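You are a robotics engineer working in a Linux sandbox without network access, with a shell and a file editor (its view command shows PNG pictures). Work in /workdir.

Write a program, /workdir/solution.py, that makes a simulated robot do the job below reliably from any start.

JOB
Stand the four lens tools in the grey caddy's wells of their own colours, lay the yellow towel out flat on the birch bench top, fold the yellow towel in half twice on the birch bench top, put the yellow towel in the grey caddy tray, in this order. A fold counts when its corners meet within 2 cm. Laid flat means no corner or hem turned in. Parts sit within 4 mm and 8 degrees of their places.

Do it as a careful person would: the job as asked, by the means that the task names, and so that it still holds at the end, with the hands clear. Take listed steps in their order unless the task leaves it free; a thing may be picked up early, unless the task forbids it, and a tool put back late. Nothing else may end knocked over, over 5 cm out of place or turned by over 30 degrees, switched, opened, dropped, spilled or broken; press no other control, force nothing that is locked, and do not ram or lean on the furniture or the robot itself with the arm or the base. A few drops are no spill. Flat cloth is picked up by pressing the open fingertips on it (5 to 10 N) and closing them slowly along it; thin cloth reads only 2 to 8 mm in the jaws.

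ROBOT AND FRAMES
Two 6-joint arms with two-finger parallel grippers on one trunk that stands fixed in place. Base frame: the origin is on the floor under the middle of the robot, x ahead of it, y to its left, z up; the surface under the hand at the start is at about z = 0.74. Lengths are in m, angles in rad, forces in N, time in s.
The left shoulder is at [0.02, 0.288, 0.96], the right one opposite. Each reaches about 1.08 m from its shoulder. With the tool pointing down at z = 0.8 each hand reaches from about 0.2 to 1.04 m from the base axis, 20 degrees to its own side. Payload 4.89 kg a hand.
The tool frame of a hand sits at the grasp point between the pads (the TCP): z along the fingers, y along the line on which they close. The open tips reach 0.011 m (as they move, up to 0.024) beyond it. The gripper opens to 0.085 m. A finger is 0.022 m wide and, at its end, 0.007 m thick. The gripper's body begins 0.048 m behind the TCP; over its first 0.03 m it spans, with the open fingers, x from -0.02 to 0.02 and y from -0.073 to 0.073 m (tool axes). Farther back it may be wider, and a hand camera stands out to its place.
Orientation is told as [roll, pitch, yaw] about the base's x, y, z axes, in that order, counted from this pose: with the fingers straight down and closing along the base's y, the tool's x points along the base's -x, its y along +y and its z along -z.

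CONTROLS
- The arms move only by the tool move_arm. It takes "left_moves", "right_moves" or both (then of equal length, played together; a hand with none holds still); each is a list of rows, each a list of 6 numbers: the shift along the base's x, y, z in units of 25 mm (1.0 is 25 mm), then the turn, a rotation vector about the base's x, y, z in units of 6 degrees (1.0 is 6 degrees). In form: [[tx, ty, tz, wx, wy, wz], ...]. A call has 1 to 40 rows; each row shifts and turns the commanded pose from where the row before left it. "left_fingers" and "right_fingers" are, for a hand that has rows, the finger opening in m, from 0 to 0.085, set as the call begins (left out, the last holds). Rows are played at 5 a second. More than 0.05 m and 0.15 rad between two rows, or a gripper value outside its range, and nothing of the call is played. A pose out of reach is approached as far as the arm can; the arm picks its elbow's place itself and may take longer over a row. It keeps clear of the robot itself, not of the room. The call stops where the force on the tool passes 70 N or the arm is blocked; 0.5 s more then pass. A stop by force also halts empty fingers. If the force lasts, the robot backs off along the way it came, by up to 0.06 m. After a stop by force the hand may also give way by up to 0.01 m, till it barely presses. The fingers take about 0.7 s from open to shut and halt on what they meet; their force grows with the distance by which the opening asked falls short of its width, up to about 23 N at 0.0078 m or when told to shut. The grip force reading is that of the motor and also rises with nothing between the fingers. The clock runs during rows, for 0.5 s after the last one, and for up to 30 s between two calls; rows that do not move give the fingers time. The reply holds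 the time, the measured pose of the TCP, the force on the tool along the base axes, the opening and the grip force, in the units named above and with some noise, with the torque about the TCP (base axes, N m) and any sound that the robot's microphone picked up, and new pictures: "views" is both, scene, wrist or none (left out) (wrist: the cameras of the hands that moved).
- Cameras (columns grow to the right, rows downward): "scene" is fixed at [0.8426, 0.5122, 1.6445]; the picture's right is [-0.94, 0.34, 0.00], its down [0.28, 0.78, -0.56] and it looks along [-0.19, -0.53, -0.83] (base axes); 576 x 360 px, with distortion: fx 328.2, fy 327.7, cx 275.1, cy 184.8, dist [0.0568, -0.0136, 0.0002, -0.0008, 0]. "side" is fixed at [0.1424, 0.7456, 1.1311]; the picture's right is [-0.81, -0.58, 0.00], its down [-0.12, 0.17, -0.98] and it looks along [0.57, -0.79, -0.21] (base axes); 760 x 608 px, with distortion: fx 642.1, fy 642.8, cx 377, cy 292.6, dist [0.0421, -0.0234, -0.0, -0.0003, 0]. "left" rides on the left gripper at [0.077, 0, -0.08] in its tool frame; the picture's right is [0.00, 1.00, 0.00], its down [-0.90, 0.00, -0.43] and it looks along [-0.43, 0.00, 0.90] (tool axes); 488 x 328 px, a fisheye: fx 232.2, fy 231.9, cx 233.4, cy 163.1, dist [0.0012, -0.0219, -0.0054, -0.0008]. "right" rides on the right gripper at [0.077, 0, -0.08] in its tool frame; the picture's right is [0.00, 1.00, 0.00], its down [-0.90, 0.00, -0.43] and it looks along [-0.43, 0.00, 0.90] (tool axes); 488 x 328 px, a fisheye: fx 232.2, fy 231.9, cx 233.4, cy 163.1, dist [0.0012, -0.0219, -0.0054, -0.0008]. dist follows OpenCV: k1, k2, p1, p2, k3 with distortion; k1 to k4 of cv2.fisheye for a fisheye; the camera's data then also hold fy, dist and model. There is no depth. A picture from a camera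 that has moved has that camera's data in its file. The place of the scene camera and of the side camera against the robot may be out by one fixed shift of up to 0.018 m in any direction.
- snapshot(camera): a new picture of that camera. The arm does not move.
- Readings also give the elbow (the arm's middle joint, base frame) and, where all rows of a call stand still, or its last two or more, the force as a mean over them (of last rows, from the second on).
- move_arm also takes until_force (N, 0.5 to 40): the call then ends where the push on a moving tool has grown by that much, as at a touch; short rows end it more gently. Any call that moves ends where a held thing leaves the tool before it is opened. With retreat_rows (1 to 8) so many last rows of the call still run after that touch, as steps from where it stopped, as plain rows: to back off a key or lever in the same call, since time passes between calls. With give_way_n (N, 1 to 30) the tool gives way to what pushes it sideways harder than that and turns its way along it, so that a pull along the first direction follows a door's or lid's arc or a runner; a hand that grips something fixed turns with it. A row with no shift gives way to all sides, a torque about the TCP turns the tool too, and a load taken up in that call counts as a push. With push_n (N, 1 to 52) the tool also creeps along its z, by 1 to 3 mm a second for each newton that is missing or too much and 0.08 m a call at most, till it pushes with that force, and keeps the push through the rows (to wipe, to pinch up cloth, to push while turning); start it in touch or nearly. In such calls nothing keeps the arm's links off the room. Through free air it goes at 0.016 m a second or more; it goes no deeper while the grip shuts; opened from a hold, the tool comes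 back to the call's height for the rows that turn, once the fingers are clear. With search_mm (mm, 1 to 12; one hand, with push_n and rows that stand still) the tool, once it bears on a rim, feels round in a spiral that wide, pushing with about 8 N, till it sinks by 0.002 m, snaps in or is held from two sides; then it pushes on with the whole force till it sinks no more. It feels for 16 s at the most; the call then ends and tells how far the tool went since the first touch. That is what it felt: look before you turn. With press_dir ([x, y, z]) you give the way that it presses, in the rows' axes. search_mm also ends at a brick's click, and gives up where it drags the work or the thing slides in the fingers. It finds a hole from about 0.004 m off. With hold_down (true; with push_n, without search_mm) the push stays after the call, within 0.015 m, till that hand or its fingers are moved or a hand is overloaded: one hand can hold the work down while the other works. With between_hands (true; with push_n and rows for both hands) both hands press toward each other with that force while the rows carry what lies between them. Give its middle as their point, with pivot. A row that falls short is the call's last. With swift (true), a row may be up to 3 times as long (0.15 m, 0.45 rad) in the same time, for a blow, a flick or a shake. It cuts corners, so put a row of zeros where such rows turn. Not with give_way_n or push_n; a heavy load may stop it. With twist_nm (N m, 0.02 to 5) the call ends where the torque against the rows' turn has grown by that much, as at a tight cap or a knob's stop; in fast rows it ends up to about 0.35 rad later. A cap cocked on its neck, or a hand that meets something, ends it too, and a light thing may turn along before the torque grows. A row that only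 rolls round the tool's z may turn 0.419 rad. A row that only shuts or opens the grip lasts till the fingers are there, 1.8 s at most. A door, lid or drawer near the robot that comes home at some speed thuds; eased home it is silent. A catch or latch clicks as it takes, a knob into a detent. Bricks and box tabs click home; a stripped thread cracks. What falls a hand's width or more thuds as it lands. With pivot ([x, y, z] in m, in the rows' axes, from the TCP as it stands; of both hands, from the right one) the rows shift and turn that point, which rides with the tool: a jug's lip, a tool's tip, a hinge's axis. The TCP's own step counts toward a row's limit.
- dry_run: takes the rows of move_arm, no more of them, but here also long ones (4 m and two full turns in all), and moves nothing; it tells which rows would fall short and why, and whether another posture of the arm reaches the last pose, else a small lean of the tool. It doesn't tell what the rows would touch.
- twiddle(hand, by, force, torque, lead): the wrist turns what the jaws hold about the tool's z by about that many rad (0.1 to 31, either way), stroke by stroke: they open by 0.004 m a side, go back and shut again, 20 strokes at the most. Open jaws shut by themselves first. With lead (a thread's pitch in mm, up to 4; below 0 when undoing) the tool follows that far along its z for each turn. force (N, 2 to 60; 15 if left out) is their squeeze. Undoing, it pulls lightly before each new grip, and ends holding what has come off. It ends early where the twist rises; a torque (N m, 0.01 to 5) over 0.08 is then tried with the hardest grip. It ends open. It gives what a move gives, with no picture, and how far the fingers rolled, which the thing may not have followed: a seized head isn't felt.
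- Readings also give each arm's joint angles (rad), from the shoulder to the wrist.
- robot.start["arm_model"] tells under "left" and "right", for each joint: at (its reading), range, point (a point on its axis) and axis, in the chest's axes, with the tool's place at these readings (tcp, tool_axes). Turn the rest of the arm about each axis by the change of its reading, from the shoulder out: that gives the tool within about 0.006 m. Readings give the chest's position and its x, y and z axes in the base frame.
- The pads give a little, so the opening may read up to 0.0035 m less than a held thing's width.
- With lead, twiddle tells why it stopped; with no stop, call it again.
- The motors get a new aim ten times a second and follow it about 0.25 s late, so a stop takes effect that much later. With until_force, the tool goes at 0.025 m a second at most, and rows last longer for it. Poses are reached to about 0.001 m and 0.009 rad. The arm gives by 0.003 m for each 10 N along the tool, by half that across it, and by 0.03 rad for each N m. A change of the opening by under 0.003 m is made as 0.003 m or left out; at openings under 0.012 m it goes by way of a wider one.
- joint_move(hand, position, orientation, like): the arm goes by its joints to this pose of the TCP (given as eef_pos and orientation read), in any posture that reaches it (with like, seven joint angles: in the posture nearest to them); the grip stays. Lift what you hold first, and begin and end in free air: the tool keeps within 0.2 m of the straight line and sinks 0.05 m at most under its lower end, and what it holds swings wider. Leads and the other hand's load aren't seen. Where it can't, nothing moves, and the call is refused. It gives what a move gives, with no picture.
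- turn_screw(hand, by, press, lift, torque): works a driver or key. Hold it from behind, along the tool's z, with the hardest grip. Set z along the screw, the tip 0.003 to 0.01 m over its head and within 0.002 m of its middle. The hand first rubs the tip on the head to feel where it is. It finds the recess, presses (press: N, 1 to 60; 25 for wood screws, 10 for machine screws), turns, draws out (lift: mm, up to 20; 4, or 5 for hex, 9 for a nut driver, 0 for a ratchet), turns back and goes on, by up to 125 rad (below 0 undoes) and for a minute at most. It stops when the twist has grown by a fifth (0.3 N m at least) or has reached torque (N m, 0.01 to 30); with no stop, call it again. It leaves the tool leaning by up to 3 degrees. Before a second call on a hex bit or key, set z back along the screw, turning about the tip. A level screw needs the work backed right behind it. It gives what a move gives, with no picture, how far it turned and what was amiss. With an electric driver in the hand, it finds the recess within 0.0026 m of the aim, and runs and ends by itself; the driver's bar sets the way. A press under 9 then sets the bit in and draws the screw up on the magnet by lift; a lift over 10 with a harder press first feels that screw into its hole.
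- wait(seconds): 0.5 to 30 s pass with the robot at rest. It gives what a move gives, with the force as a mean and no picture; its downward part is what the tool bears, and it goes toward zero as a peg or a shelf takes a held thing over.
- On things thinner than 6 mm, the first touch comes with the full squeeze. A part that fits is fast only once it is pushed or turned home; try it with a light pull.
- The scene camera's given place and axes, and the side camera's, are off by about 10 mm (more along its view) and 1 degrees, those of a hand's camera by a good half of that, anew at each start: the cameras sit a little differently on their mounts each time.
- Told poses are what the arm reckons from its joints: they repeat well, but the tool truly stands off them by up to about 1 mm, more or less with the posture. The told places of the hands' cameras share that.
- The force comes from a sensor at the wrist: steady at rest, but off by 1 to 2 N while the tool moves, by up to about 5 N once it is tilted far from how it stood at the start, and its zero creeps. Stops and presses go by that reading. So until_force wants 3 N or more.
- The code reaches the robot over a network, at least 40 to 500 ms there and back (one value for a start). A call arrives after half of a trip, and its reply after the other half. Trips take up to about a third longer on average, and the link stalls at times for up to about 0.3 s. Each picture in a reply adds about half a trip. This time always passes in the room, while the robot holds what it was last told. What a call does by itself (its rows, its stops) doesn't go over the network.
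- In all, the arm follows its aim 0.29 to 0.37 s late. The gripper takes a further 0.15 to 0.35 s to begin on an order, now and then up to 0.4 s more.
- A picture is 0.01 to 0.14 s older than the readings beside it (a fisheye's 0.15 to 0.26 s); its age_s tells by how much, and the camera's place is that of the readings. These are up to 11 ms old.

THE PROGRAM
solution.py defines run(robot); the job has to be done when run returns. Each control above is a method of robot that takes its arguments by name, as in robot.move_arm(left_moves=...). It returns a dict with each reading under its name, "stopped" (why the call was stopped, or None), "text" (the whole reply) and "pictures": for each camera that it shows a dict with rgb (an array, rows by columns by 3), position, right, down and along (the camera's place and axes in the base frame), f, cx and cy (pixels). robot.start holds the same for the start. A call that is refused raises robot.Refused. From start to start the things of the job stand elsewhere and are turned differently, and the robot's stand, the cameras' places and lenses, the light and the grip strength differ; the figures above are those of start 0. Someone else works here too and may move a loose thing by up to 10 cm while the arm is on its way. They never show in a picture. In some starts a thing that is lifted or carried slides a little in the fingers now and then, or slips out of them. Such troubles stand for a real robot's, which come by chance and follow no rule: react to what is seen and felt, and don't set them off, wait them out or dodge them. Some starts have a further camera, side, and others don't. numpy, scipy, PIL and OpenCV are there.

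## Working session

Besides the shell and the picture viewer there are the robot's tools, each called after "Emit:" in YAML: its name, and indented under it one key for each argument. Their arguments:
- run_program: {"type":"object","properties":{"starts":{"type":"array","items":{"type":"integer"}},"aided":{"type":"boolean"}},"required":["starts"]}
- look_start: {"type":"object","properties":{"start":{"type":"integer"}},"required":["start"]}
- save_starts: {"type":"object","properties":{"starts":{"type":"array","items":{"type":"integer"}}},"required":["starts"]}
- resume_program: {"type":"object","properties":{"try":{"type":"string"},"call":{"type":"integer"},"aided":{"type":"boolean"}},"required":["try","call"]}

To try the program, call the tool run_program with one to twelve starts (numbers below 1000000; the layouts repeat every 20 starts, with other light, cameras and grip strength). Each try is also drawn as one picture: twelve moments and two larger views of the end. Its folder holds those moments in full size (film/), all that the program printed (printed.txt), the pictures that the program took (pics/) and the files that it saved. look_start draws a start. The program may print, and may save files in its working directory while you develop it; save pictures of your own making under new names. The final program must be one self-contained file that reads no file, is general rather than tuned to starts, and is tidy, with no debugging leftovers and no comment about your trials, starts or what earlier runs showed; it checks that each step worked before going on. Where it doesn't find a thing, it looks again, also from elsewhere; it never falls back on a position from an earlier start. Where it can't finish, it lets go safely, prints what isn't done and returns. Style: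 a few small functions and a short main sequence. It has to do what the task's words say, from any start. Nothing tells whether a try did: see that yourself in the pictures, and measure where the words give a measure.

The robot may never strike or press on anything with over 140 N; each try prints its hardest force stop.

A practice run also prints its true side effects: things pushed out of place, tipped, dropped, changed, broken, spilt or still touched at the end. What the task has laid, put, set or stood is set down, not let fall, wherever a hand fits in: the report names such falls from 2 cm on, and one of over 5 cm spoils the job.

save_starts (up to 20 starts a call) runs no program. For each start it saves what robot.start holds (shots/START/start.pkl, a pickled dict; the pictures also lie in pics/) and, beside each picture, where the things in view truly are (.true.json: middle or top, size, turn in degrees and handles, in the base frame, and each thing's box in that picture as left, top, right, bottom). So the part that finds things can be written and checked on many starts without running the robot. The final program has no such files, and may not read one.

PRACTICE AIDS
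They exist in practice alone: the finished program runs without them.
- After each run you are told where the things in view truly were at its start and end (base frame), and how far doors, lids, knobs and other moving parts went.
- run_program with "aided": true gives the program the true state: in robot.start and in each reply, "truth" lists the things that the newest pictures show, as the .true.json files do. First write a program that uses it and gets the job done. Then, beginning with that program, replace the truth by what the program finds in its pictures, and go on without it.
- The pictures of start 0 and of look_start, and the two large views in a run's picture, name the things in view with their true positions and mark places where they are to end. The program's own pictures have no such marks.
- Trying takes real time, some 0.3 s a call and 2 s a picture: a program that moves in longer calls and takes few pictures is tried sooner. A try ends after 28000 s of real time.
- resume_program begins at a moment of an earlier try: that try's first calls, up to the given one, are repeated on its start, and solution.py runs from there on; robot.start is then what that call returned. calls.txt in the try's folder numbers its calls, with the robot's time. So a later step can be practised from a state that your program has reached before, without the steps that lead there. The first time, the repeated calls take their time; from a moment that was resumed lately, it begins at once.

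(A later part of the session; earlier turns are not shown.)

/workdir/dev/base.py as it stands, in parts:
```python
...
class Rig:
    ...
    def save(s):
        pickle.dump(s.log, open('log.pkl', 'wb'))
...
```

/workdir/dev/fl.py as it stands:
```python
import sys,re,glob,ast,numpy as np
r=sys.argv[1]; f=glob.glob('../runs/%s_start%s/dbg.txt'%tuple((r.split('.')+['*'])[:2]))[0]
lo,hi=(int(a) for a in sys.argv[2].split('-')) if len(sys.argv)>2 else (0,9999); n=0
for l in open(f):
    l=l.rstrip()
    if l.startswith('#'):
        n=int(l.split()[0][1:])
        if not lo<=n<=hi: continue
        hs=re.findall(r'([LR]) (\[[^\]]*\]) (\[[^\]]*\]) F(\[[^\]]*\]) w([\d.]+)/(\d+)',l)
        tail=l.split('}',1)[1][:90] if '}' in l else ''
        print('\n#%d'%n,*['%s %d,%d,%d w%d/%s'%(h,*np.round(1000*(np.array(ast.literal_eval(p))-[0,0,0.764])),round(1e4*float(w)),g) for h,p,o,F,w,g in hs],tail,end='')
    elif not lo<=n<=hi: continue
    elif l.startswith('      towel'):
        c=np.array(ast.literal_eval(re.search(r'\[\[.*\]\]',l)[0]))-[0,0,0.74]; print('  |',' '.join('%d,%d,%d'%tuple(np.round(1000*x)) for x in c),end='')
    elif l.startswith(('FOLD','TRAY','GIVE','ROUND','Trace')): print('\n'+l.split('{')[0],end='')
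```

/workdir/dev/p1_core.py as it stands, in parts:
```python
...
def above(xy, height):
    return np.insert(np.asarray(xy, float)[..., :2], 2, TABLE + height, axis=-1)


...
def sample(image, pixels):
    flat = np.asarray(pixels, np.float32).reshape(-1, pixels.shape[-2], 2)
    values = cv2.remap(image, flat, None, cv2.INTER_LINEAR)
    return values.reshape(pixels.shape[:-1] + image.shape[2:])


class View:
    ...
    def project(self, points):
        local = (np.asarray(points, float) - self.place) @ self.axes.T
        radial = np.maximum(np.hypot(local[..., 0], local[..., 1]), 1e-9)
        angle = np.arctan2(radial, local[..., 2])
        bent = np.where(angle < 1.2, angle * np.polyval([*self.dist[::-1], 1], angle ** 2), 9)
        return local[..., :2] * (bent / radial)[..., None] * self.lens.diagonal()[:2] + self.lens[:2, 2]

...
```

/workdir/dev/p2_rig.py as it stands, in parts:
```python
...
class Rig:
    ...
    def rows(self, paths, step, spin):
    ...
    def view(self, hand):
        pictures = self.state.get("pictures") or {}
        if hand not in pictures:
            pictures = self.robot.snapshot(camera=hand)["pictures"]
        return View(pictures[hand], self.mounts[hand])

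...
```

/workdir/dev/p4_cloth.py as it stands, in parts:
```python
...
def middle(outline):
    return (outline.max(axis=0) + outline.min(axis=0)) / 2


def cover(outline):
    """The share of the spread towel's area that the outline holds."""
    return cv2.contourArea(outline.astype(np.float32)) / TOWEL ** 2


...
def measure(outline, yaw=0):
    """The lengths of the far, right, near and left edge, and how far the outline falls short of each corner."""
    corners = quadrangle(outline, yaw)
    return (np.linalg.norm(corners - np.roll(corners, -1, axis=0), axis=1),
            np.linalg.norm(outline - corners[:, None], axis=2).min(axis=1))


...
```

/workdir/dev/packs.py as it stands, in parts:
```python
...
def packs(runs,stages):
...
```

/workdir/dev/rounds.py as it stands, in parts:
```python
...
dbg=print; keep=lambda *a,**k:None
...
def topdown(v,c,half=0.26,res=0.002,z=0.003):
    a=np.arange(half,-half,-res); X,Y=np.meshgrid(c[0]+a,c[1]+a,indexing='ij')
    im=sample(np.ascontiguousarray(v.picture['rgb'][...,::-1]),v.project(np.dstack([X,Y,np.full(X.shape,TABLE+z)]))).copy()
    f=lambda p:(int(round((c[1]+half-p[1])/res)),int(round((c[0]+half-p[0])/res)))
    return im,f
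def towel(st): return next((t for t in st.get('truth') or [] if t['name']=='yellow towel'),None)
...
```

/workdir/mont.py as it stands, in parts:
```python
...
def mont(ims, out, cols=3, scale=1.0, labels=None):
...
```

View /tmp/a.png

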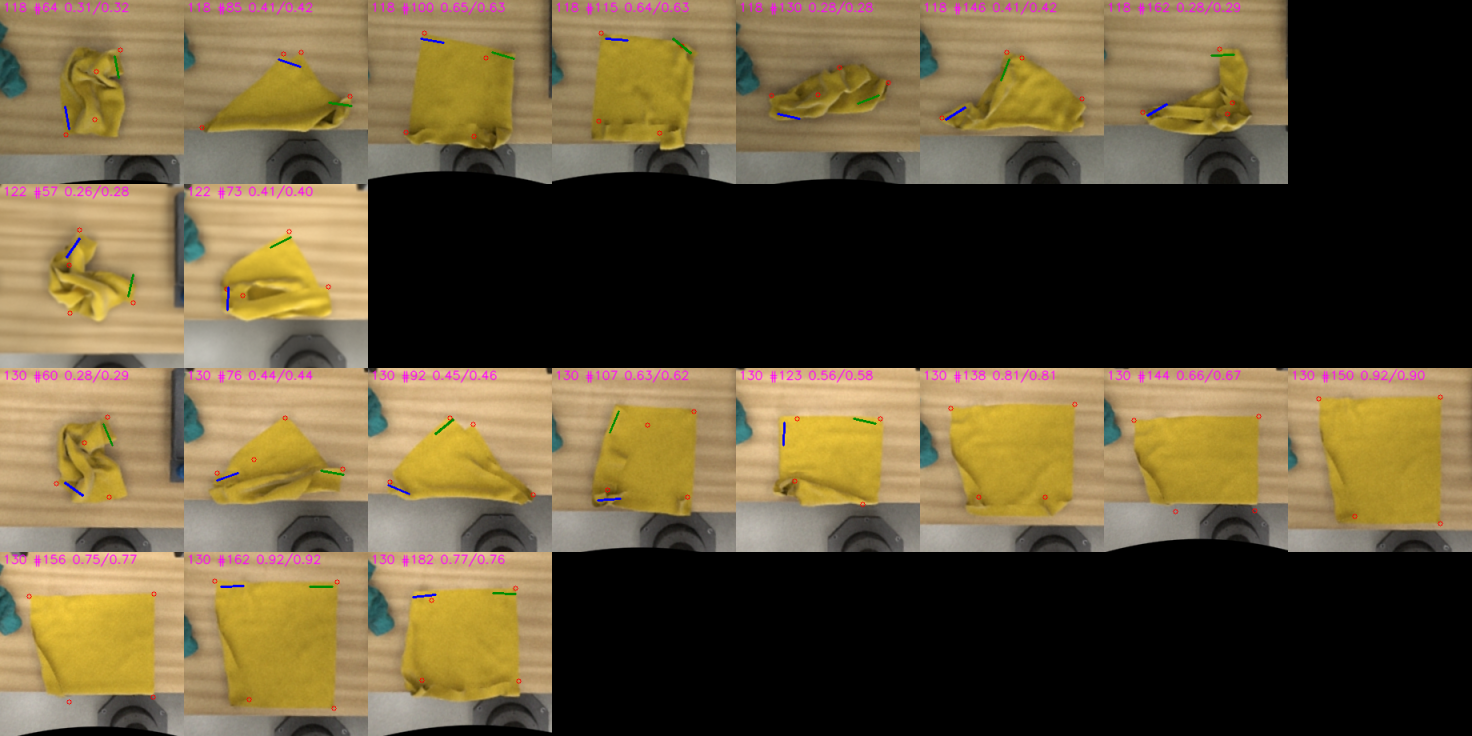

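```bash
cd /workdir/dev; sed -n '/^#73 /,$p' ../runs/049_start122/dbg.txt | cut -c1-230 | grep -v ROUND | head -42; echo; sed -n '/^#168 /,$p' ../runs/049_start118/dbg.txt | cut -c1-230| grep -v ROUND | head -36
```

```text
#73 t=167.4 r=422 5 L [0.6191, 0.1903, 1.166] [0, 12, 0] F[0.6, -0.5, -0.5] w0.0852/0 R [0.4142, -0.2497, 1.0201] [0, 0, 0] F[0.0, 0.4, -0.2] w0.0848/0 {'views': 'wrist', 'left_fingers': 0.085, 'right_fingers': 0.085}
#74 t=171.6 r=429 17 L [0.5098, 0.3113, 0.8144] [2, 0, -93] F[0.1, 0.0, 0.6] w0.0564/0 R [0.6521, 0.1782, 0.814] [2, 0, 27] F[-0.2, 0.4, 0.1] w0.0560/0 {'views': 'wrist', 'left_fingers': 0.056, 'right_fingers': 0.056}
   edge [0.008, -0.004] 0.37577847237202433
   edge [0.002, -0.004] 0.8035446493653738
#75 t=174.1 r=436 5 L [0.5176, 0.3072, 0.7707] [2, 0, -93] F[0.1, 0.0, 0.9] w0.0564/0 R [0.6549, 0.1735, 0.771] [2, 0, 27] F[0.0, 0.4, 0.6] w0.0560/0 {'views': 'wrist', 'until_force': 12}
      towel [[0.521, 0.275, 0.755], [0.532, 0.317, 0.772], [0.541, 0.06, 0.741], [0.68, 0.158, 0.741]] 0.784 0.41
#76 t=176.2 r=444 7 L [0.5179, 0.3074, 0.7643] [2, 0, -93] F[-0.8, -0.4, 6.0] w0.0568/2 R [0.6548, 0.1735, 0.7603] [2, 0, 27] F[-1.0, -0.2, 6.7] w0.0564/1 {'push_n': 7, 'press_dir': [0, 0, -1]}
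#77 t=182.2 r=472 3 L [0.5186, 0.3074, 0.7697] [3, 0, -93] F[2.2, -0.5, 7.4] w0.0072/36 R [0.6549, 0.1743, 0.7651] [2, 0, 27] F[-0.3, 0.3, 7.4] w0.0028/13 {'push_n': 7, 'press_dir': [0, 0, -1], 'left_fingers': 0.0, 'right_fingers'
#78 t=183.3 r=479 2 L [0.518, 0.3075, 0.7796] [2, 0, -93] F[0.8, -0.7, 0.4] w0.0064/34 R [0.6546, 0.1738, 0.7734] [2, 0, 27] F[-1.1, 0.4, -0.4] w0.0028/12 {'views': 'wrist'}
      towel [[0.517, 0.276, 0.783], [0.52, 0.309, 0.794], [0.548, 0.08, 0.741], [0.667, 0.181, 0.75]] 0.809 0.33
PINCH 0 left o0.056 w0.0064/34 right o0.056 w0.0028/12
#79 t=184.8 r=488 4 L [0.5824, 0.2884, 0.9234] [0, 0, -116] F[0.3, -0.2, -0.8] w0.0064/34 R [0.6531, 0.1221, 0.9241] [0, 0, 4] F[0.0, 0.1, -0.5] w0.0028/13 {}
#80 t=186.6 r=498 5 L [0.6191, 0.2584, 1.1138] [0, 0, -138] F[0.6, -0.5, -0.7] w0.0064/34 R [0.6182, 0.0791, 1.1147] [0, 0, -18] F[-0.2, 0.1, -0.4] w0.0028/13 {}
#81 t=187.9 r=509 25 L [0.6193, 0.2654, 1.1136] [0, 0, -138] F[0.7, -2.8, 0.2] w0.0064/34 R [0.6171, 0.0716, 1.1147] [0, 0, -18] F[-0.5, 2.8, -0.1] w0.0028/13 {'views': 'both', 'until_force': 3} stopped in row 4 (left hand): the f
      towel [[0.596, 0.243, 1.116], [0.621, 0.264, 1.128], [0.553, 0.089, 0.97], [0.63, 0.067, 1.091]] 1.143 0.21
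   way -1 run-up [0.23, 0.0] half 0.0941
#82 t=190.2 r=523 8 L [0.8768, 0.2631, 1.0957] [2, 2, -139] F[-0.4, -0.5, -0.2] w0.0064/33 R [0.8658, 0.0749, 1.0979] [12, -31, -22] F[-1.4, 0.2, -0.8] w0.0028/13 {}
#83 t=191.2 r=528 2 L [0.879, 0.2626, 1.0344] [0, 0, -138] F[0.6, -0.8, -0.6] w0.0064/33 R [0.8681, 0.0748, 1.0379] [9, -25, -21] F[-1.1, 0.1, -0.5] w0.0028/13 {}
#84 t=194.8 r=547 14 L [0.5388, 0.2631, 0.7935] [0, 0, -138] F[1.3, 0.1, 0.6] w0.0064/34 R [0.5398, 0.0748, 0.794] [0, 0, -19] F[0.4, 0.3, -0.6] w0.0028/13 {}
#85 t=196.1 r=557 3 L [0.5022, 0.2621, 0.7756] [0, 0, -139] F[5.1, -1.2, 18.8] w0.0068/34 R [0.4985, 0.0748, 0.7681] [0, 0, -19] F[0.5, 1.5, 0.2] w0.0028/13 {'views': 'wrist'}
      towel [[0.478, 0.242, 0.78], [0.504, 0.261, 0.79], [0.59, 0.119, 0.744], [0.511, 0.07, 0.744]] 0.805 0.21
#86 t=198.0 r=568 3 L [0.4788, 0.2729, 0.7673] [0, 0, -138] F[0.8, -0.1, 0.3] w0.0608/0 R [0.4788, 0.0648, 0.7678] [0, 0, -19] F[0.4, 0.0, -0.2] w0.0596/0 {'views': 'wrist', 'left_fingers': 0.06, 'right_fingers': 0.06}
      towel [[0.459, 0.263, 0.783], [0.473, 0.284, 0.78], [0.588, 0.124, 0.744], [0.497, 0.061, 0.741]] 0.796 0.25
#87 t=199.3 r=576 3 L [0.4788, 0.2729, 0.8996] [0, 0, -138] F[0.8, -0.5, -0.7] w0.0604/0 R [0.4781, 0.0645, 0.9002] [0, 0, -19] F[-0.2, 0.0, -0.7] w0.0596/0 {'views': 'wrist'}
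      towel [[0.415, 0.279, 0.712], [0.445, 0.233, 0.618], [0.586, 0.134, 0.744], [0.512, 0.062, 0.741]] 0.776 0.25
#88 t=203.8 r=590 19 L [0.7034, 0.1689, 1.1664] [0, 12, 0] F[0.8, -0.1, -0.8] w0.0852/0 R [0.4986, -0.2496, 1.0195] [0, 0, 0] F[-0.2, 0.4, -0.4] w0.0852/0 {'views': 'wrist', 'left_fingers': 0.085, 'right_fingers': 0.085}
      towel [[0.508, 0.103, 0.01], [0.522, 0.077, 0.001], [0.316, 0.219, 0.002], [0.29, 0.095, 0.001]] 0.053 0.35
#89 t=206.2 r=595 8 L [0.6068, -0.0817, 1.1976] [0, 0, 0] F[0.4, -0.4, -0.1] w0.0852/0 R [0.4985, -0.4614, 1.0199] [0, 0, 0] F[0.0, -0.4, -0.3] w0.0852/0 {'views': 'wrist', 'left_fingers': 0.085, 'right_fingers': 0.085}
#90 t=209.7 r=601 14 L [0.7044, 0.4196, 1.1953] [0, 12, 0] F[0.5, -0.2, -0.5] w0.0852/0 R [0.4983, -0.2497, 1.0201] [0, 0, 0] F[-0.3, -0.4, -0.4] w0.0852/0 {'views': 'wrist', 'left_fingers': 0.085, 'right_fingers': 0.085}
#91 t=212.0 r=606 8 L [0.7582, 0.1682, 1.197] [0, 0, 0] F[0.0, 0.0, -0.4] w0.0852/0 R [0.6498, -0.2498, 1.0197] [0, 0, 0] F[-0.3, 0.3, 0.0] w0.0852/0 {'views': 'wrist', 'left_fingers': 0.085, 'right_fingers': 0.085}
GIVEUP the towel was not found

#168 t=435.0 r=1418 3 R [0.5839, 0.0844, 0.8143] [2, 0, 3] F[0.3, 1.0, -1.2] w0.0704/0 {'views': 'wrist', 'right_fingers': 0.07}
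   edge [-0.002, 0.012] 0.1692385118989106
#169 t=437.9 r=1430 5 R [0.5833, 0.0974, 0.7704] [2, 0, 3] F[0.3, 1.3, -0.2] w0.0700/0 {'views': 'wrist', 'until_force': 12}
      towel [[0.461, 0.253, 0.757], [0.466, 0.068, 0.762], [0.591, 0.119, 0.745], [0.438, 0.076, 0.748]] 0.783 0.28
#170 t=440.4 r=1439 7 R [0.5838, 0.0976, 0.7591] [1, 0, 3] F[0.0, -0.1, 6.6] w0.0707/2 {'push_n': 7, 'press_dir': [0, 0, -1]}
#171 t=444.1 r=1451 3 R [0.584, 0.0976, 0.7669] [2, 0, 3] F[1.3, 0.4, 5.9] w0.0032/42 {'push_n': 7, 'press_dir': [0, 0, -1], 'right_fingers': 0.0}
#172 t=445.4 r=1458 2 R [0.5831, 0.0969, 0.775] [2, 0, 3] F[0.1, 0.2, -0.7] w0.0032/42 {'views': 'wrist'}
      towel [[0.461, 0.253, 0.757], [0.476, 0.078, 0.761], [0.589, 0.098, 0.764], [0.444, 0.08, 0.747]] 0.784 0.24
PINCH 1 right o0.070 w0.0032/42
#173 t=447.3 r=1469 4 L [0.5267, 0.2568, 0.9242] [0, 0, 10] F[-0.7, 0.0, -1.0] w0.0041/42 R [0.5932, 0.0808, 0.9246] [0, 0, -18] F[0.8, 1.0, -0.8] w0.0032/42 {}
#174 t=449.5 r=1479 5 L [0.5736, 0.2593, 1.1138] [0, 0, -12] F[-0.6, -0.1, -1.0] w0.0041/42 R [0.574, 0.0717, 1.1137] [0, 0, -39] F[0.8, 0.8, -1.3] w0.0032/42 {}
#175 t=453.6 r=1500 24 L [0.5736, 0.3285, 1.1135] [0, 0, -12] F[-0.6, -2.4, 0.0] w0.0041/42 R [0.5739, 0.0022, 1.1139] [0, 0, -39] F[1.2, 2.0, -0.5] w0.0032/43 {'views': 'both', 'until_force': 3} stopped in row 17 (right hand): th
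      towel [[0.587, 0.327, 1.093], [0.51, 0.178, 0.922], [0.58, -0.001, 1.102], [0.534, 0.144, 1.077]] 1.115 0.18
   way -1 run-up [0.23, 0.0] half 0.1605
#176 t=456.5 r=1511 8 L [0.8331, 0.3259, 1.0944] [0, 0, -11] F[-0.5, -1.7, -0.9] w0.0041/42 R [0.8269, 0.005, 1.0972] [9, -12, -40] F[0.6, 2.1, -1.1] w0.0027/42 {}
#177 t=457.9 r=1517 2 L [0.8343, 0.3261, 1.035] [0, 0, -11] F[-0.9, -1.9, -0.4] w0.0041/41 R [0.8298, 0.0055, 1.0368] [6, -8, -39] F[1.1, 2.2, -0.7] w0.0032/42 {}
#178 t=461.6 r=1534 14 L [0.4936, 0.3266, 0.794] [0, 0, -11] F[-0.2, -1.4, -0.5] w0.0041/42 R [0.4943, 0.0058, 0.7947] [0, 0, -39] F[1.3, 2.7, -0.1] w0.0027/41 {}
#179 t=463.1 r=1544 3 L [0.454, 0.3259, 0.7687] [0, 0, -12] F[0.6, -1.9, 3.3] w0.0041/42 R [0.4537, 0.0046, 0.7684] [0, 0, -39] F[1.9, 2.5, 2.0] w0.0032/41 {'views': 'wrist'}
      towel [[0.468, 0.324, 0.748], [0.555, 0.158, 0.748], [0.459, 0.001, 0.757], [0.417, 0.144, 0.75]] 0.776 0.27
#180 t=465.6 r=1558 3 L [0.4335, 0.3356, 0.7671] [0, 0, -11] F[0.0, 0.1, -0.3] w0.0604/0 R [0.4331, -0.0058, 0.7677] [0, 0, -39] F[1.1, 0.4, -0.5] w0.0604/0 {'views': 'wrist', 'left_fingers': 0.06, 'right_fingers': 0.06}
      towel [[0.438, 0.328, 0.767], [0.549, 0.163, 0.756], [0.439, 0.009, 0.765], [0.396, 0.157, 0.743]] 0.773 0.32
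#181 t=467.6 r=1568 3 L [0.4332, 0.3356, 0.9005] [0, 0, -11] F[0.1, 0.5, -0.7] w0.0604/0 R [0.4331, -0.0052, 0.8998] [0, 0, -39] F[0.6, 0.7, -0.8] w0.0604/0 {'views': 'wrist'}
      towel [[0.511, 0.26, 0.001], [0.25, 0.233, 0.001], [0.393, 0.008, 0.046], [0.434, 0.199, 0.01]] 0.046 0.47
#182 t=471.0 r=1574 11 L [0.6579, 0.1658, 1.165] [0, 12, 0] F[-1.2, -0.6, -1.1] w0.0852/0 R [0.4539, -0.2503, 1.0201] [0, 0, 0] F[1.0, 0.7, -1.0] w0.0852/0 {'views': 'wrist', 'left_fingers': 0.085, 'right_fingers': 0.085}
      towel [[0.511, 0.26, 0.001], [0.246, 0.231, 0.001], [0.377, -0.016, 0.002], [0.436, 0.2, 0.012]] 0.038 0.49
#183 t=473.8 r=1578 8 L [0.587, -0.085, 1.1992] [0, 3, 0] F[-0.5, 0.5, -0.6] w0.0852/0 R [0.4534, -0.4646, 1.0205] [0, 0, 0] F[0.3, 1.4, -1.5] w0.0852/0 {'views': 'wrist', 'left_fingers': 0.085, 'right_fingers': 0.085}
#184 t=477.8 r=1584 14 L [0.6575, 0.416, 1.1954] [0, 12, 0] F[-0.8, -0.3, -1.4] w0.0852/0 R [0.4533, -0.2493, 1.0206] [0, 0, 0] F[0.6, 0.3, -0.7] w0.0852/0 {'views': 'wrist', 'left_fingers': 0.085, 'right_fingers': 0.085}
#185 t=480.6 r=1589 8 L [0.7362, 0.1653, 1.198] [0, 3, 0] F[-0.3, 0.6, -0.7] w0.0852/0 R [0.6035, -0.2505, 1.0195] [0, 0, 0] F[-0.1, 0.9, -0.7] w0.0852/0 {'views': 'wrist', 'left_fingers': 0.085, 'right_fingers': 0.085}
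GIVEUP the towel was not found
```

```bash
cd /workdir/dev; cat > dr.py <<'E'
import sys,pickle,glob,re,ast,numpy as np
exec(open('rounds.py').read().split("def panels")[0])
R=[]
for r in sys.argv[1].split(','):
  for run in sorted(glob.glob('../runs/%s_start*'%r),key=lambda r:int(r.split('start')[-1])):
    try: L=pickle.load(open(run+'/log.pkl','rb')); b=next(t for e in L if e['tag']=='pic' for t in e['st'].get('truth',[]) if 'bench' in t['name'])
    except Exception: continue
    front=b['top'][0]-0.3425
    rounds=[e for e in L if e['tag']=='round']; k=-1; half=None; info={}
    for l in open(run+'/dbg.txt'):
        if l.startswith('ROUND'): k+=1
        m=re.search(r'run-up \[([\d.]+).*half ([\d.]+)',l)
        if m: info[k]=(float(m[1]),float(m[2]))
    for k,(ru,half) in info.items():
        if k+1<len(rounds):
            o=rounds[k+1]['outline']; oh=(front-o[:,0]); 
            R.append((cover(rounds[k]['outline']),half,ru,cover(o),oh.max(),(oh>0).sum()*0.002,np.ptp(o[:,0]),rounds[k]['params'].get('along',0.025),rounds[k]['params']['low'],int(r),int(run.split('start')[-1])))
R=np.array(R); np.save('/tmp/dr.npy',R); np.set_printoptions(suppress=True,linewidth=200,precision=3)
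for lo,hi in ((0,.35),(.35,.45),(.45,.55),(.55,.7),(.7,1.1)):
    for a,b in ((0,.1),(.1,.113),(.113,.145),(.145,.17),(.17,.3)):
        s=R[(R[:,0]>=lo)&(R[:,0]<hi)&(R[:,1]>=a)&(R[:,1]<b)]
        if len(s): print('cover %.2f-%.2f half %.3f-%.3f n=%2d after %.2f good %.2f overhang mean %.3f max %.3f depth %.2f min %.2f'%(lo,hi,a,b,len(s),s[:,3].mean(),(s[:,3]>0.72).mean(),s[:,4].mean(),s[:,4].max(),s[:,6].mean(),s[:,6].min()))
for j,n in ((7,'along'),(8,'low')):
    for v in np.unique(R[:,j]):
        s=R[(R[:,j]==v)&(R[:,9]>=46)]; print(n,v,len(s),'gain %.3f'%(s[:,3]-s[:,0]).mean(), 'from>0.6: %.2f'%s[s[:,0]>0.6,3].mean())
E
python3 dr.py 042,046,049; python3 fl.py 2>&1 | tail -1; grep -h "^PINCH" ../runs/049_*/dbg.txt | wc -l; cat pin.py | head -30
```

```text
cover 0.00-0.35 half 0.000-0.100 n=16 after 0.37 good 0.00 overhang mean 0.003 max 0.029 depth 0.21 min 0.15
cover 0.00-0.35 half 0.100-0.113 n=14 after 0.53 good 0.07 overhang mean 0.004 max 0.033 depth 0.25 min 0.14
cover 0.00-0.35 half 0.113-0.145 n=12 after 0.53 good 0.00 overhang mean 0.005 max 0.019 depth 0.25 min 0.17
cover 0.00-0.35 half 0.145-0.170 n= 9 after 0.48 good 0.00 overhang mean 0.008 max 0.029 depth 0.23 min 0.19
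cover 0.00-0.35 half 0.170-0.300 n= 3 after 0.49 good 0.00 overhang mean -0.030 max 0.017 depth 0.22 min 0.21
cover 0.35-0.45 half 0.000-0.100 n= 8 after 0.47 good 0.00 overhang mean 0.011 max 0.028 depth 0.25 min 0.20
cover 0.35-0.45 half 0.100-0.113 n= 2 after 0.36 good 0.00 overhang mean 0.001 max 0.037 depth 0.29 min 0.23
cover 0.35-0.45 half 0.113-0.145 n= 4 after 0.60 good 0.25 overhang mean 0.021 max 0.027 depth 0.25 min 0.22
cover 0.35-0.45 half 0.145-0.170 n= 1 after 0.45 good 0.00 overhang mean 0.022 max 0.022 depth 0.22 min 0.22
cover 0.45-0.55 half 0.000-0.100 n= 7 after 0.67 good 0.43 overhang mean 0.013 max 0.033 depth 0.29 min 0.26
cover 0.45-0.55 half 0.100-0.113 n=11 after 0.67 good 0.45 overhang mean 0.003 max 0.018 depth 0.27 min 0.24
cover 0.45-0.55 half 0.113-0.145 n= 7 after 0.61 good 0.43 overhang mean 0.011 max 0.027 depth 0.25 min 0.19
cover 0.55-0.70 half 0.000-0.100 n=12 after 0.64 good 0.33 overhang mean 0.001 max 0.020 depth 0.26 min 0.14
cover 0.55-0.70 half 0.100-0.113 n= 6 after 0.78 good 0.67 overhang mean -0.000 max 0.016 depth 0.28 min 0.27
cover 0.55-0.70 half 0.113-0.145 n= 5 after 0.74 good 0.80 overhang mean 0.005 max 0.013 depth 0.27 min 0.24
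cover 0.70-1.10 half 0.000-0.100 n= 8 after 0.82 good 1.00 overhang mean 0.002 max 0.016 depth 0.29 min 0.27
cover 0.70-1.10 half 0.100-0.113 n=17 after 0.83 good 0.94 overhang mean 0.001 max 0.023 depth 0.28 min 0.23
cover 0.70-1.10 half 0.113-0.145 n=11 after 0.83 good 1.00 overhang mean -0.003 max 0.006 depth 0.28 min 0.27
along 0.025 42 gain 0.123 from>0.6: 0.80
along 0.04 46 gain 0.116 from>0.6: 0.75
low 0.27 45 gain 0.143 from>0.6: 0.82
low 0.32 43 gain 0.095 from>0.6: 0.74
IndexError: list index out of range
65
import sys,pickle,glob,numpy as np
exec(open('rounds.py').read().split("def panels")[0])
for r in sys.argv[1].split(','):
  for run in sorted(glob.glob('../runs/%s_start*'%r)):
    try: L=pickle.load(open(run+'/log.pkl','rb'))
    except Exception: continue
    last=None; s=''
    for e in L:
        if e['tag']=='pic' and towel(e['st']): last=e
        if not last: continue
        c=np.array(towel(last['st'])['own_corners'])
        if e['tag']=='pinch':
            s+=' ('
            for h,p in e['plans'].items():
                d=np.linalg.norm(c[:,:2]-p['xy'],axis=1); i=d.argmin()
                o=(c[i,:2]-p['xy']); 
                s+=' %s%s'%(h[0].upper(),'%d:%d,%d,z%d'%(i,1000*o@direction(p['outward']),1000*abs(o@direction(p['outward']+90)),1000*(c[i,2]-0.74)) if d[i]<0.07 else '-')
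            s+=')'
        if e['tag']=='round':
            s+=' %.2f'%cover(e['outline'])
            if cover(e['outline'])>0.95:
                q=quadrangle(e['outline']); s+='\n       '
                for name,k in zip(('FL','FR','NR','NL'),q):
                    i=np.linalg.norm(c[:,:2]-k,axis=1).argmin(); s+=' %s%d:%2d/%2d'%(name,i,1000*np.linalg.norm(c[i,:2]-k),round(1000*(c[i,2]-0.74)))
                s+='\n    '
    print(run.split('start')[-1],s)
```

```bash
cd /workdir/dev; python3 rounds.py 049 111,112,113,125,126,128 0.62 10
```

```text
(no output)
```

View /tmp/a.png

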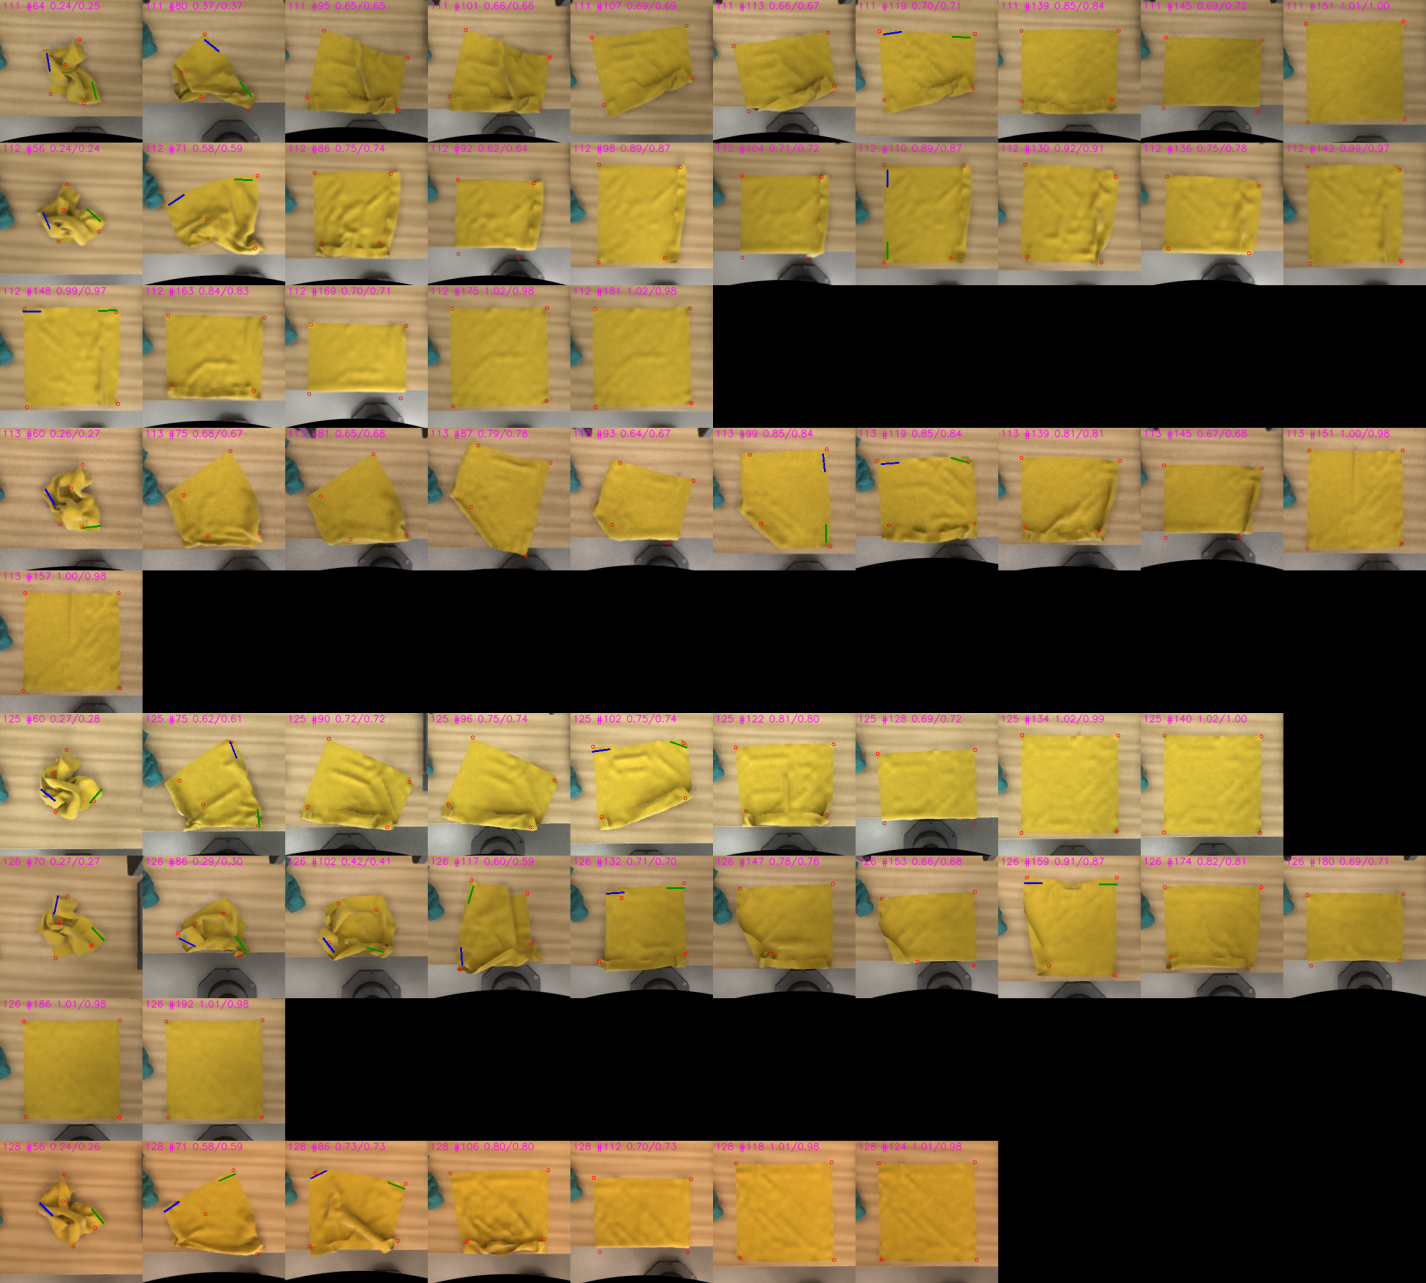

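```bash
cd /workdir/dev; cat > tr.py <<'E'
import sys,pickle,glob,re,ast,numpy as np
exec(open('rounds.py').read().split("def panels")[0])
for r in sys.argv[1].split(','):
  for run in sorted(glob.glob('../runs/%s_start*'%r),key=lambda r:int(r.split('start')[-1])):
    try: L=pickle.load(open(run+'/log.pkl','rb'))
    except Exception: continue
    on=False; last=None; s=''; prev=None
    for e in L:
        if e['tag']=='pic' and towel(e['st']): last=e
        if e['tag']=='fold' and e['stage']==1:
            c=np.array(towel(last['st'])['own_corners']); o=np.argsort(c[:,0]); near=o[:2][np.argsort(c[o[:2],2])]
            idx=list(near)+[next(j for j in o[2:] if abs(j-i) in (1,3)) for i in near]
        if e['tag']=='fold' and e['stage']==2: on=True; n0=last['n']
        if on and e is last:
            c=np.array(towel(last['st'])['own_corners'])[idx]; d=np.round(1000*(c[:2]-c[2:].mean(0))).astype(int)
            t='%d,%d,%d/%d,%d,%d'%tuple(d.ravel())
            if t!=prev: s+=' [%d] %s'%(e['n']-n0,t)
            prev=t
        if e['tag']=='fold' and e['stage']==3: on=False; print(run.split('start')[-1],s); s=''
E
python3 tr.py 049; sed -n '/^FOLD2/,$p' ../runs/049_start113/dbg.txt | grep -E "^#|REPORT" | cut -c1-170 | head -36
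```

```text
111  [1] 10,-4,1/7,-1,1 [6] 1,-5,3/-1,-2,2 [8] 2,-4,3/1,-1,2 [15] 3,-4,3/1,-1,2 [16] 2,-4,3/1,-1,2 [17] 4,-4,3/2,-2,2 [18] 13,-3,2/6,-1,1 [19] 10,-9,2/4,-4,1 [20] 2,-15,2/1,-7,1 [21] -2,-15,2/-1,-6,1 [22] -1,-2,-14/-2,1,-3 [23] -1,-6,-5/-2,-1,-3
112  [1] 14,-7,9/14,-6,-1 [6] 1,-5,9/4,-6,1 [15] 1,-6,10/4,-6,1 [16] 1,-6,10/4,-7,1 [17] 4,-6,9/5,-6,1 [18] 16,-6,2/12,-5,-1 [19] 12,-12,2/8,-9,-1 [20] 0,-17,2/-1,-13,-1 [21] 0,-12,-5/-2,-2,-5 [22] 0,2,-21/0,2,-8 [23] -1,-4,-8/-1,0,-6 [24] -1,-4,-7/-1,1,-5 [26] -1,-3,-8/-1,2,-6
113  [1] 5,-9,8/4,-8,0 [6] 1,-7,7/4,-8,1 [8] 1,-6,7/4,-8,1 [14] 1,-7,7/4,-8,1 [17] 1,-7,6/3,-8,1 [18] 16,-8,2/8,-7,0 [19] 11,-14,1/5,-9,0 [20] -1,-20,2/-3,-11,-1 [21] -6,-28,-1/-5,-16,-1 [22] 0,-17,-17/-4,-13,-2 [23] -1,-22,0/-4,-13,0 [24] 0,-23,0/-4,-13,1 [26] -1,-22,-1/-5,-12,-1
114  [1] -2,-3,5/3,1,4 [6] -6,-3,5/0,1,4 [8] -6,-1,5/1,0,4 [15] -5,-3,5/1,-1,4 [16] -6,-2,6/1,0,4 [17] -4,-2,4/2,0,2 [18] 19,-6,-1/4,-1,2 [19] 16,-15,-1/4,-2,2 [20] -1,-23,-1/1,-5,3 [21] -14,-74,-1/1,-6,-1 [22] 1,-11,-15/1,-3,-11 [23] 1,-13,-2/1,-5,-1 [24] 2,-13,-2/2,-5,-1 [26] 1,-11,-4/1,-3,-3
116  [1] 1,-4,6/1,-1,2 [6] -2,-3,7/0,-2,2 [8] -3,-3,7/0,-2,2 [15] -2,-3,7/0,-2,2 [16] -4,-3,7/0,-2,2 [17] -3,-1,7/0,-1,2 [18] 12,-1,5/6,0,2 [19] 10,-7,4/5,-3,2 [20] 2,-13,4/1,-6,2 [21] -2,-13,5/-1,-6,1 [22] 0,-10,-15/-1,-3,-14 [23] 0,-12,-1/-1,-6,0 [24] 1,-12,-1/0,-6,0 [26] 0,-11,-2/-1,-5,-1
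125  [1] -3,-6,10/-4,-2,3 [6] -6,-5,10/-4,-1,2 [8] -7,-5,10/-4,-1,2 [18] -7,-5,10/-4,-1,3 [19] -7,-5,10/-4,-1,2 [20] -7,-5,11/-4,-1,2 [21] -7,-5,10/-3,-2,2 [22] -5,-5,10/-4,-3,2 [23] 18,-7,5/6,-3,-1 [24] 13,-14,6/4,-6,-1 [25] -1,-20,6/-1,-7,-1 [26] -7,-21,4/-4,-9,-1 [27] -4,-13,-15/-5,-6,-9 [28] -5,-12,-2/-5,-5,0 [29] -5,-13,-1/-5,-6,1 [31] -6,-12,-2/-6,-5,0
126  [1] -6,2,5/-5,3,2 [6] -8,4,3/-5,4,2 [8] -9,2,3/-5,3,3 [17] -9,3,3/-5,3,3 [18] -9,3,3/-5,3,2 [20] -8,3,4/-5,3,3 [21] -15,-1,3/-11,-1,2 [22] -13,-2,1/-10,-2,0 [23] 59,-13,-1/4,-7,0 [24] 74,-58,0/16,-14,0 [25] -4,-112,1/1,-21,0 [26] -39,-79,0/-7,-18,0 [27] -7,-21,-22/-6,-13,-23 [28] -8,-21,0/-8,-15,2 [29] -8,-21,0/-8,-14,1
127  [1] 3,-6,7/3,-3,6 [6] -1,-4,7/1,-4,5 [8] -1,-4,7/1,-3,6 [14] -1,-4,7/1,-4,6 [15] 0,-4,7/2,-4,6 [16] -1,-5,7/1,-3,6 [17] 2,-5,7/2,-4,5 [18] 12,-6,4/7,-4,2 [19] 8,-10,5/4,-7,2 [20] -2,-13,5/-2,-7,2 [21] -5,-13,2/-3,-7,1 [22] -2,-1,-13/-3,2,-12 [23] -1,-4,-5/-2,-1,-4 [26] -2,-3,-5/-3,0,-4
128  [1] 2,-2,2/9,-3,-1 [6] -4,-2,5/4,-3,3 [8] -4,-1,4/4,-3,2 [14] -4,-2,5/5,-3,3 [17] -3,-2,4/5,-3,2 [18] 32,-6,-3/14,-2,-3 [19] 72,-43,-1/5,-4,-1 [20] 18,-82,-1/1,-7,-1 [21] -3,-68,-1/0,-4,-1 [22] -2,-11,-11/-1,0,-11 [23] -3,-10,-3/-2,-2,-2 [26] -3,-8,-3/-2,0,-2
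#192 t=468.0 r=1322 9 R [0.7148, -0.1986, 0.9795] [0, 0, 0] F[-0.7, -0.2, 0.2] w0.0853/0 {'views': 'wrist'}
#193 t=470.2 r=1326 7 R [0.555, -0.1983, 0.9104] [0, -38, 0] F[0.4, -1.3, 1.6] w0.0853/0 {'views': 'wrist'}
REPORT push 0.0618 0.0159
#194 t=471.8 r=1327 2 L [0.7095, 0.1036, 0.8139] [0, 0, 0] F[0.4, 0.0, 0.0] w0.0705/0 {'left_fingers': 0.07}
#195 t=475.1 r=1331 7 L [0.7099, 0.1031, 0.7569] [0, 0, 0] F[-0.2, 0.4, 2.1] w0.0705/0 {'views': 'wrist', 'until_force': 4} stopped in row 7 (left hand): the force on the
#196 t=478.0 r=1344 10 L [0.637, 0.1034, 0.7566] [0, 0, 1] F[2.6, 0.3, 3.0] w0.0705/1 {'views': 'wrist', 'push_n': 3, 'press_dir': [0, 0, -1]}
#197 t=479.5 r=1350 3 L [0.6465, 0.1038, 0.8162] [0, 0, 0] F[0.5, 0.0, -0.9] w0.0705/0 {}
#198 t=481.7 r=1354 7 L [0.6079, 0.1063, 1.0059] [0, 12, 0] F[-0.1, -0.8, -0.6] w0.0853/0 R [0.4016, -0.2731, 1.0202] [0, 0, 0] F[-0.1, 0.0, -0.2] w0.0853/0 {'views': 'wr
REPORT push 0.0012 -0.0216
#199 t=484.6 r=1357 9 L [0.4998, 0.4797, 1.0103] [0, 0, 0] F[0.1, -0.5, 0.0] w0.0853/0 {}
#200 t=487.8 r=1361 12 R [0.5049, 0.1049, 0.8505] [-15, -15, 94] F[-0.2, -1.4, 0.8] w0.0853/0 {'right_fingers': 0.085}
REPORT slant 58
#202 t=489.9 r=1365 6 R [0.4722, 0.1045, 0.7247] [-59, -9, 104] F[0.9, -1.1, 1.8] w0.0853/0 {'views': 'wrist'}
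#203 t=492.8 r=1369 6 R [0.5223, 0.1054, 0.7248] [-59, -8, 103] F[0.0, -1.7, 1.3] w0.0853/0 {'views': 'wrist', 'until_force': 5}
#204 t=494.2 r=1373 3 R [0.5077, 0.1023, 0.7407] [-59, -8, 104] F[1.1, -1.2, 1.2] w0.0553/0 {'views': 'wrist', 'right_fingers': 0.055}
#205 t=495.7 r=1380 3 R [0.4975, 0.1022, 0.7553] [-59, -9, 104] F[-2.0, -0.8, 0.5] w0.0288/1 {'views': 'wrist', 'right_fingers': 0.028}
#206 t=497.6 r=1388 5 R [0.4902, 0.1004, 0.7601] [-59, -8, 104] F[0.9, -1.3, 0.7] w0.0135/32 {'views': 'wrist', 'right_fingers': 0.0}
#207 t=499.6 r=1400 6 R [0.454, 0.1023, 0.8131] [-10, -16, 93] F[0.5, -0.5, 0.0] w0.0135/32 {'views': 'wrist'}
#208 t=502.3 r=1415 9 R [0.6151, 0.1008, 0.8178] [15, -15, 86] F[-0.7, -0.1, -0.1] w0.0135/32 {'views': 'wrist'}
#209 t=504.3 r=1425 6 R [0.7207, 0.0799, 0.8168] [16, -15, 55] F[-0.5, -0.3, 0.5] w0.0135/32 {'views': 'wrist'}
#210 t=506.4 r=1436 6 R [0.7945, 0.0006, 0.822] [21, -15, 10] F[-0.2, -1.0, 0.3] w0.0127/32 {'views': 'wrist'}
#211 t=508.4 r=1447 6 R [0.7921, -0.1098, 0.8198] [26, -14, -7] F[-0.1, -0.5, 0.5] w0.0035/32 {'views': 'wrist'}
#212 t=510.1 r=1456 4 R [0.7919, -0.1795, 0.8116] [26, -14, -7] F[-0.1, -0.9, 1.1] w0.0035/32 {'views': 'wrist'}
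#213 t=511.7 r=1467 4 R [0.7915, -0.2327, 0.7819] [31, -14, -8] F[0.3, -0.1, 0.5] w0.0035/31 {'views': 'wrist'}
#214 t=513.2 r=1474 1 R [0.7913, -0.2335, 0.7823] [31, -14, -8] F[0.3, -0.5, 0.6] w0.0355/0 {'views': 'wrist', 'right_fingers': 0.035}
#215 t=515.3 r=1482 6 R [0.7686, -0.2712, 0.8483] [31, -14, -8] F[0.1, -0.6, 0.3] w0.0355/0 {}
#216 t=517.4 r=1485 7 R [0.8423, -0.1998, 0.9779] [0, 9, 0] F[-0.2, 0.3, -0.3] w0.0853/0 {'views': 'wrist', 'right_fingers': 0.085}
REPORT tray True [-0.0048, 0.0229] 0.0135
#217 t=519.5 r=1488 5 R [0.7165, -0.1998, 0.9805] [0, 0, 0] F[-0.2, 0.0, 0.3] w0.0853/0 {'views': 'wrist'}
#218 t=521.8 r=1491 7 R [0.5559, -0.1981, 0.91] [0, -38, 0] F[0.3, -0.5, 0.9] w0.0853/0 {'views': 'wrist'}
```

```bash
cd /workdir/dev; cat > vf.py <<'E'
exec(open('packs.py').read().split("if __name__")[0])
def relief(view, outline, inset=0.008):
    grid = np.stack(np.meshgrid(*[np.arange(-0.09, 0.09, 0.001)] * 2, indexing="ij"), axis=-1) + middle(outline)
    shade = np.log(sample(view.rgb, view.project(above(grid, 0.008)))[..., :2].sum(axis=2))
    inside = cv2.erode(cv2.fillPoly(np.zeros(shade.shape, np.uint8), [np.int32((outline - grid[0, 0])[:, ::-1] / 0.001)], 1), np.ones((17, 17)))
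    r = abs(cv2.GaussianBlur(shade, (0, 0), 1.5) - cv2.GaussianBlur(shade, (0, 0), 4)) * inside
    return r
ims=[];lab=[];rows=[]
for s,e,v,c,g in packs(sys.argv[1],[int(sys.argv[2])]):
    r=relief(v,e['outline']); sd,gp=measure(e['outline'])
    rows.append((g,s,np.sort(r.ravel())[-60],np.sort(r.ravel())[-300],np.round(1000*sd).astype(int).tolist(),np.round(1000*gp).astype(int).tolist()))
    im,f=topdown(v,middle(e['outline']),0.09,0.001,0.008)
    ims.append((g,np.vstack([im[:180,:180],cv2.cvtColor((r[::-1,::-1]*3000).clip(0,255).astype(np.uint8),cv2.COLOR_GRAY2BGR)[:180,:180]]),'%s g%d'%(s,g)))
for r in sorted(rows): print('%3d %4s %.3f %.3f'%r[:4],*r[4:])
ims.sort(key=lambda x:x[0]); mont([i[1] for i in ims],'/tmp/a.png',10,0.85,[i[2] for i in ims])
E
python3 vf.py 042,046,049 2
```

```text
  7  114 0.071 0.040 [161, 159, 158, 162] [5, 3, 2, 2]
  7   71 0.072 0.036 [159, 157, 160, 155] [3, 3, 3, 3]
  8  116 0.038 0.024 [159, 159, 161, 159] [2, 5, 3, 4]
 10  127 0.034 0.024 [162, 162, 161, 162] [4, 3, 3, 4]
 11  126 0.047 0.024 [161, 159, 161, 155] [5, 4, 3, 2]
 13  102 0.034 0.025 [162, 155, 162, 164] [8, 3, 2, 4]
 13  111 0.022 0.016 [161, 162, 161, 161] [5, 3, 3, 2]
 13  113 0.039 0.026 [164, 159, 160, 161] [6, 5, 3, 5]
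 13  125 0.068 0.036 [161, 159, 160, 158] [2, 5, 3, 2]
 15  128 0.044 0.026 [163, 161, 160, 162] [6, 2, 3, 2]
 15   89 0.044 0.029 [158, 159, 160, 159] [7, 7, 2, 2]
 18  112 0.053 0.028 [164, 161, 161, 163] [6, 3, 0, 3]
 19   96 0.060 0.039 [159, 161, 161, 159] [4, 4, 2, 3]
 20   72 0.074 0.048 [158, 158, 161, 161] [7, 13, 3, 2]
 20   81 0.034 0.023 [159, 157, 160, 157] [2, 2, 3, 2]
 22   95 0.026 0.020 [157, 161, 161, 161] [6, 1, 2, 2]
 24   74 0.118 0.081 [161, 159, 163, 161] [8, 1, 3, 4]
 24   97 0.075 0.057 [161, 160, 160, 156] [6, 5, 3, 1]
 28   92 0.079 0.046 [159, 158, 159, 160] [1, 3, 2, 3]
 37  107 0.066 0.036 [158, 156, 163, 157] [3, 2, 4, 3]
 65   98 0.069 0.041 [157, 158, 162, 159] [2, 2, 3, 3]
 81   78 0.145 0.068 [158, 139, 163, 149] [4, 1, 3, 4]
168   90 0.160 0.127 [161, 154, 157, 156] [6, 17, 0, 2]
196   93 0.069 0.053 [161, 161, 162, 164] [9, 7, 5, 4]
202  110 0.091 0.074 [158, 157, 161, 157] [1, 2, 4, 6]
```

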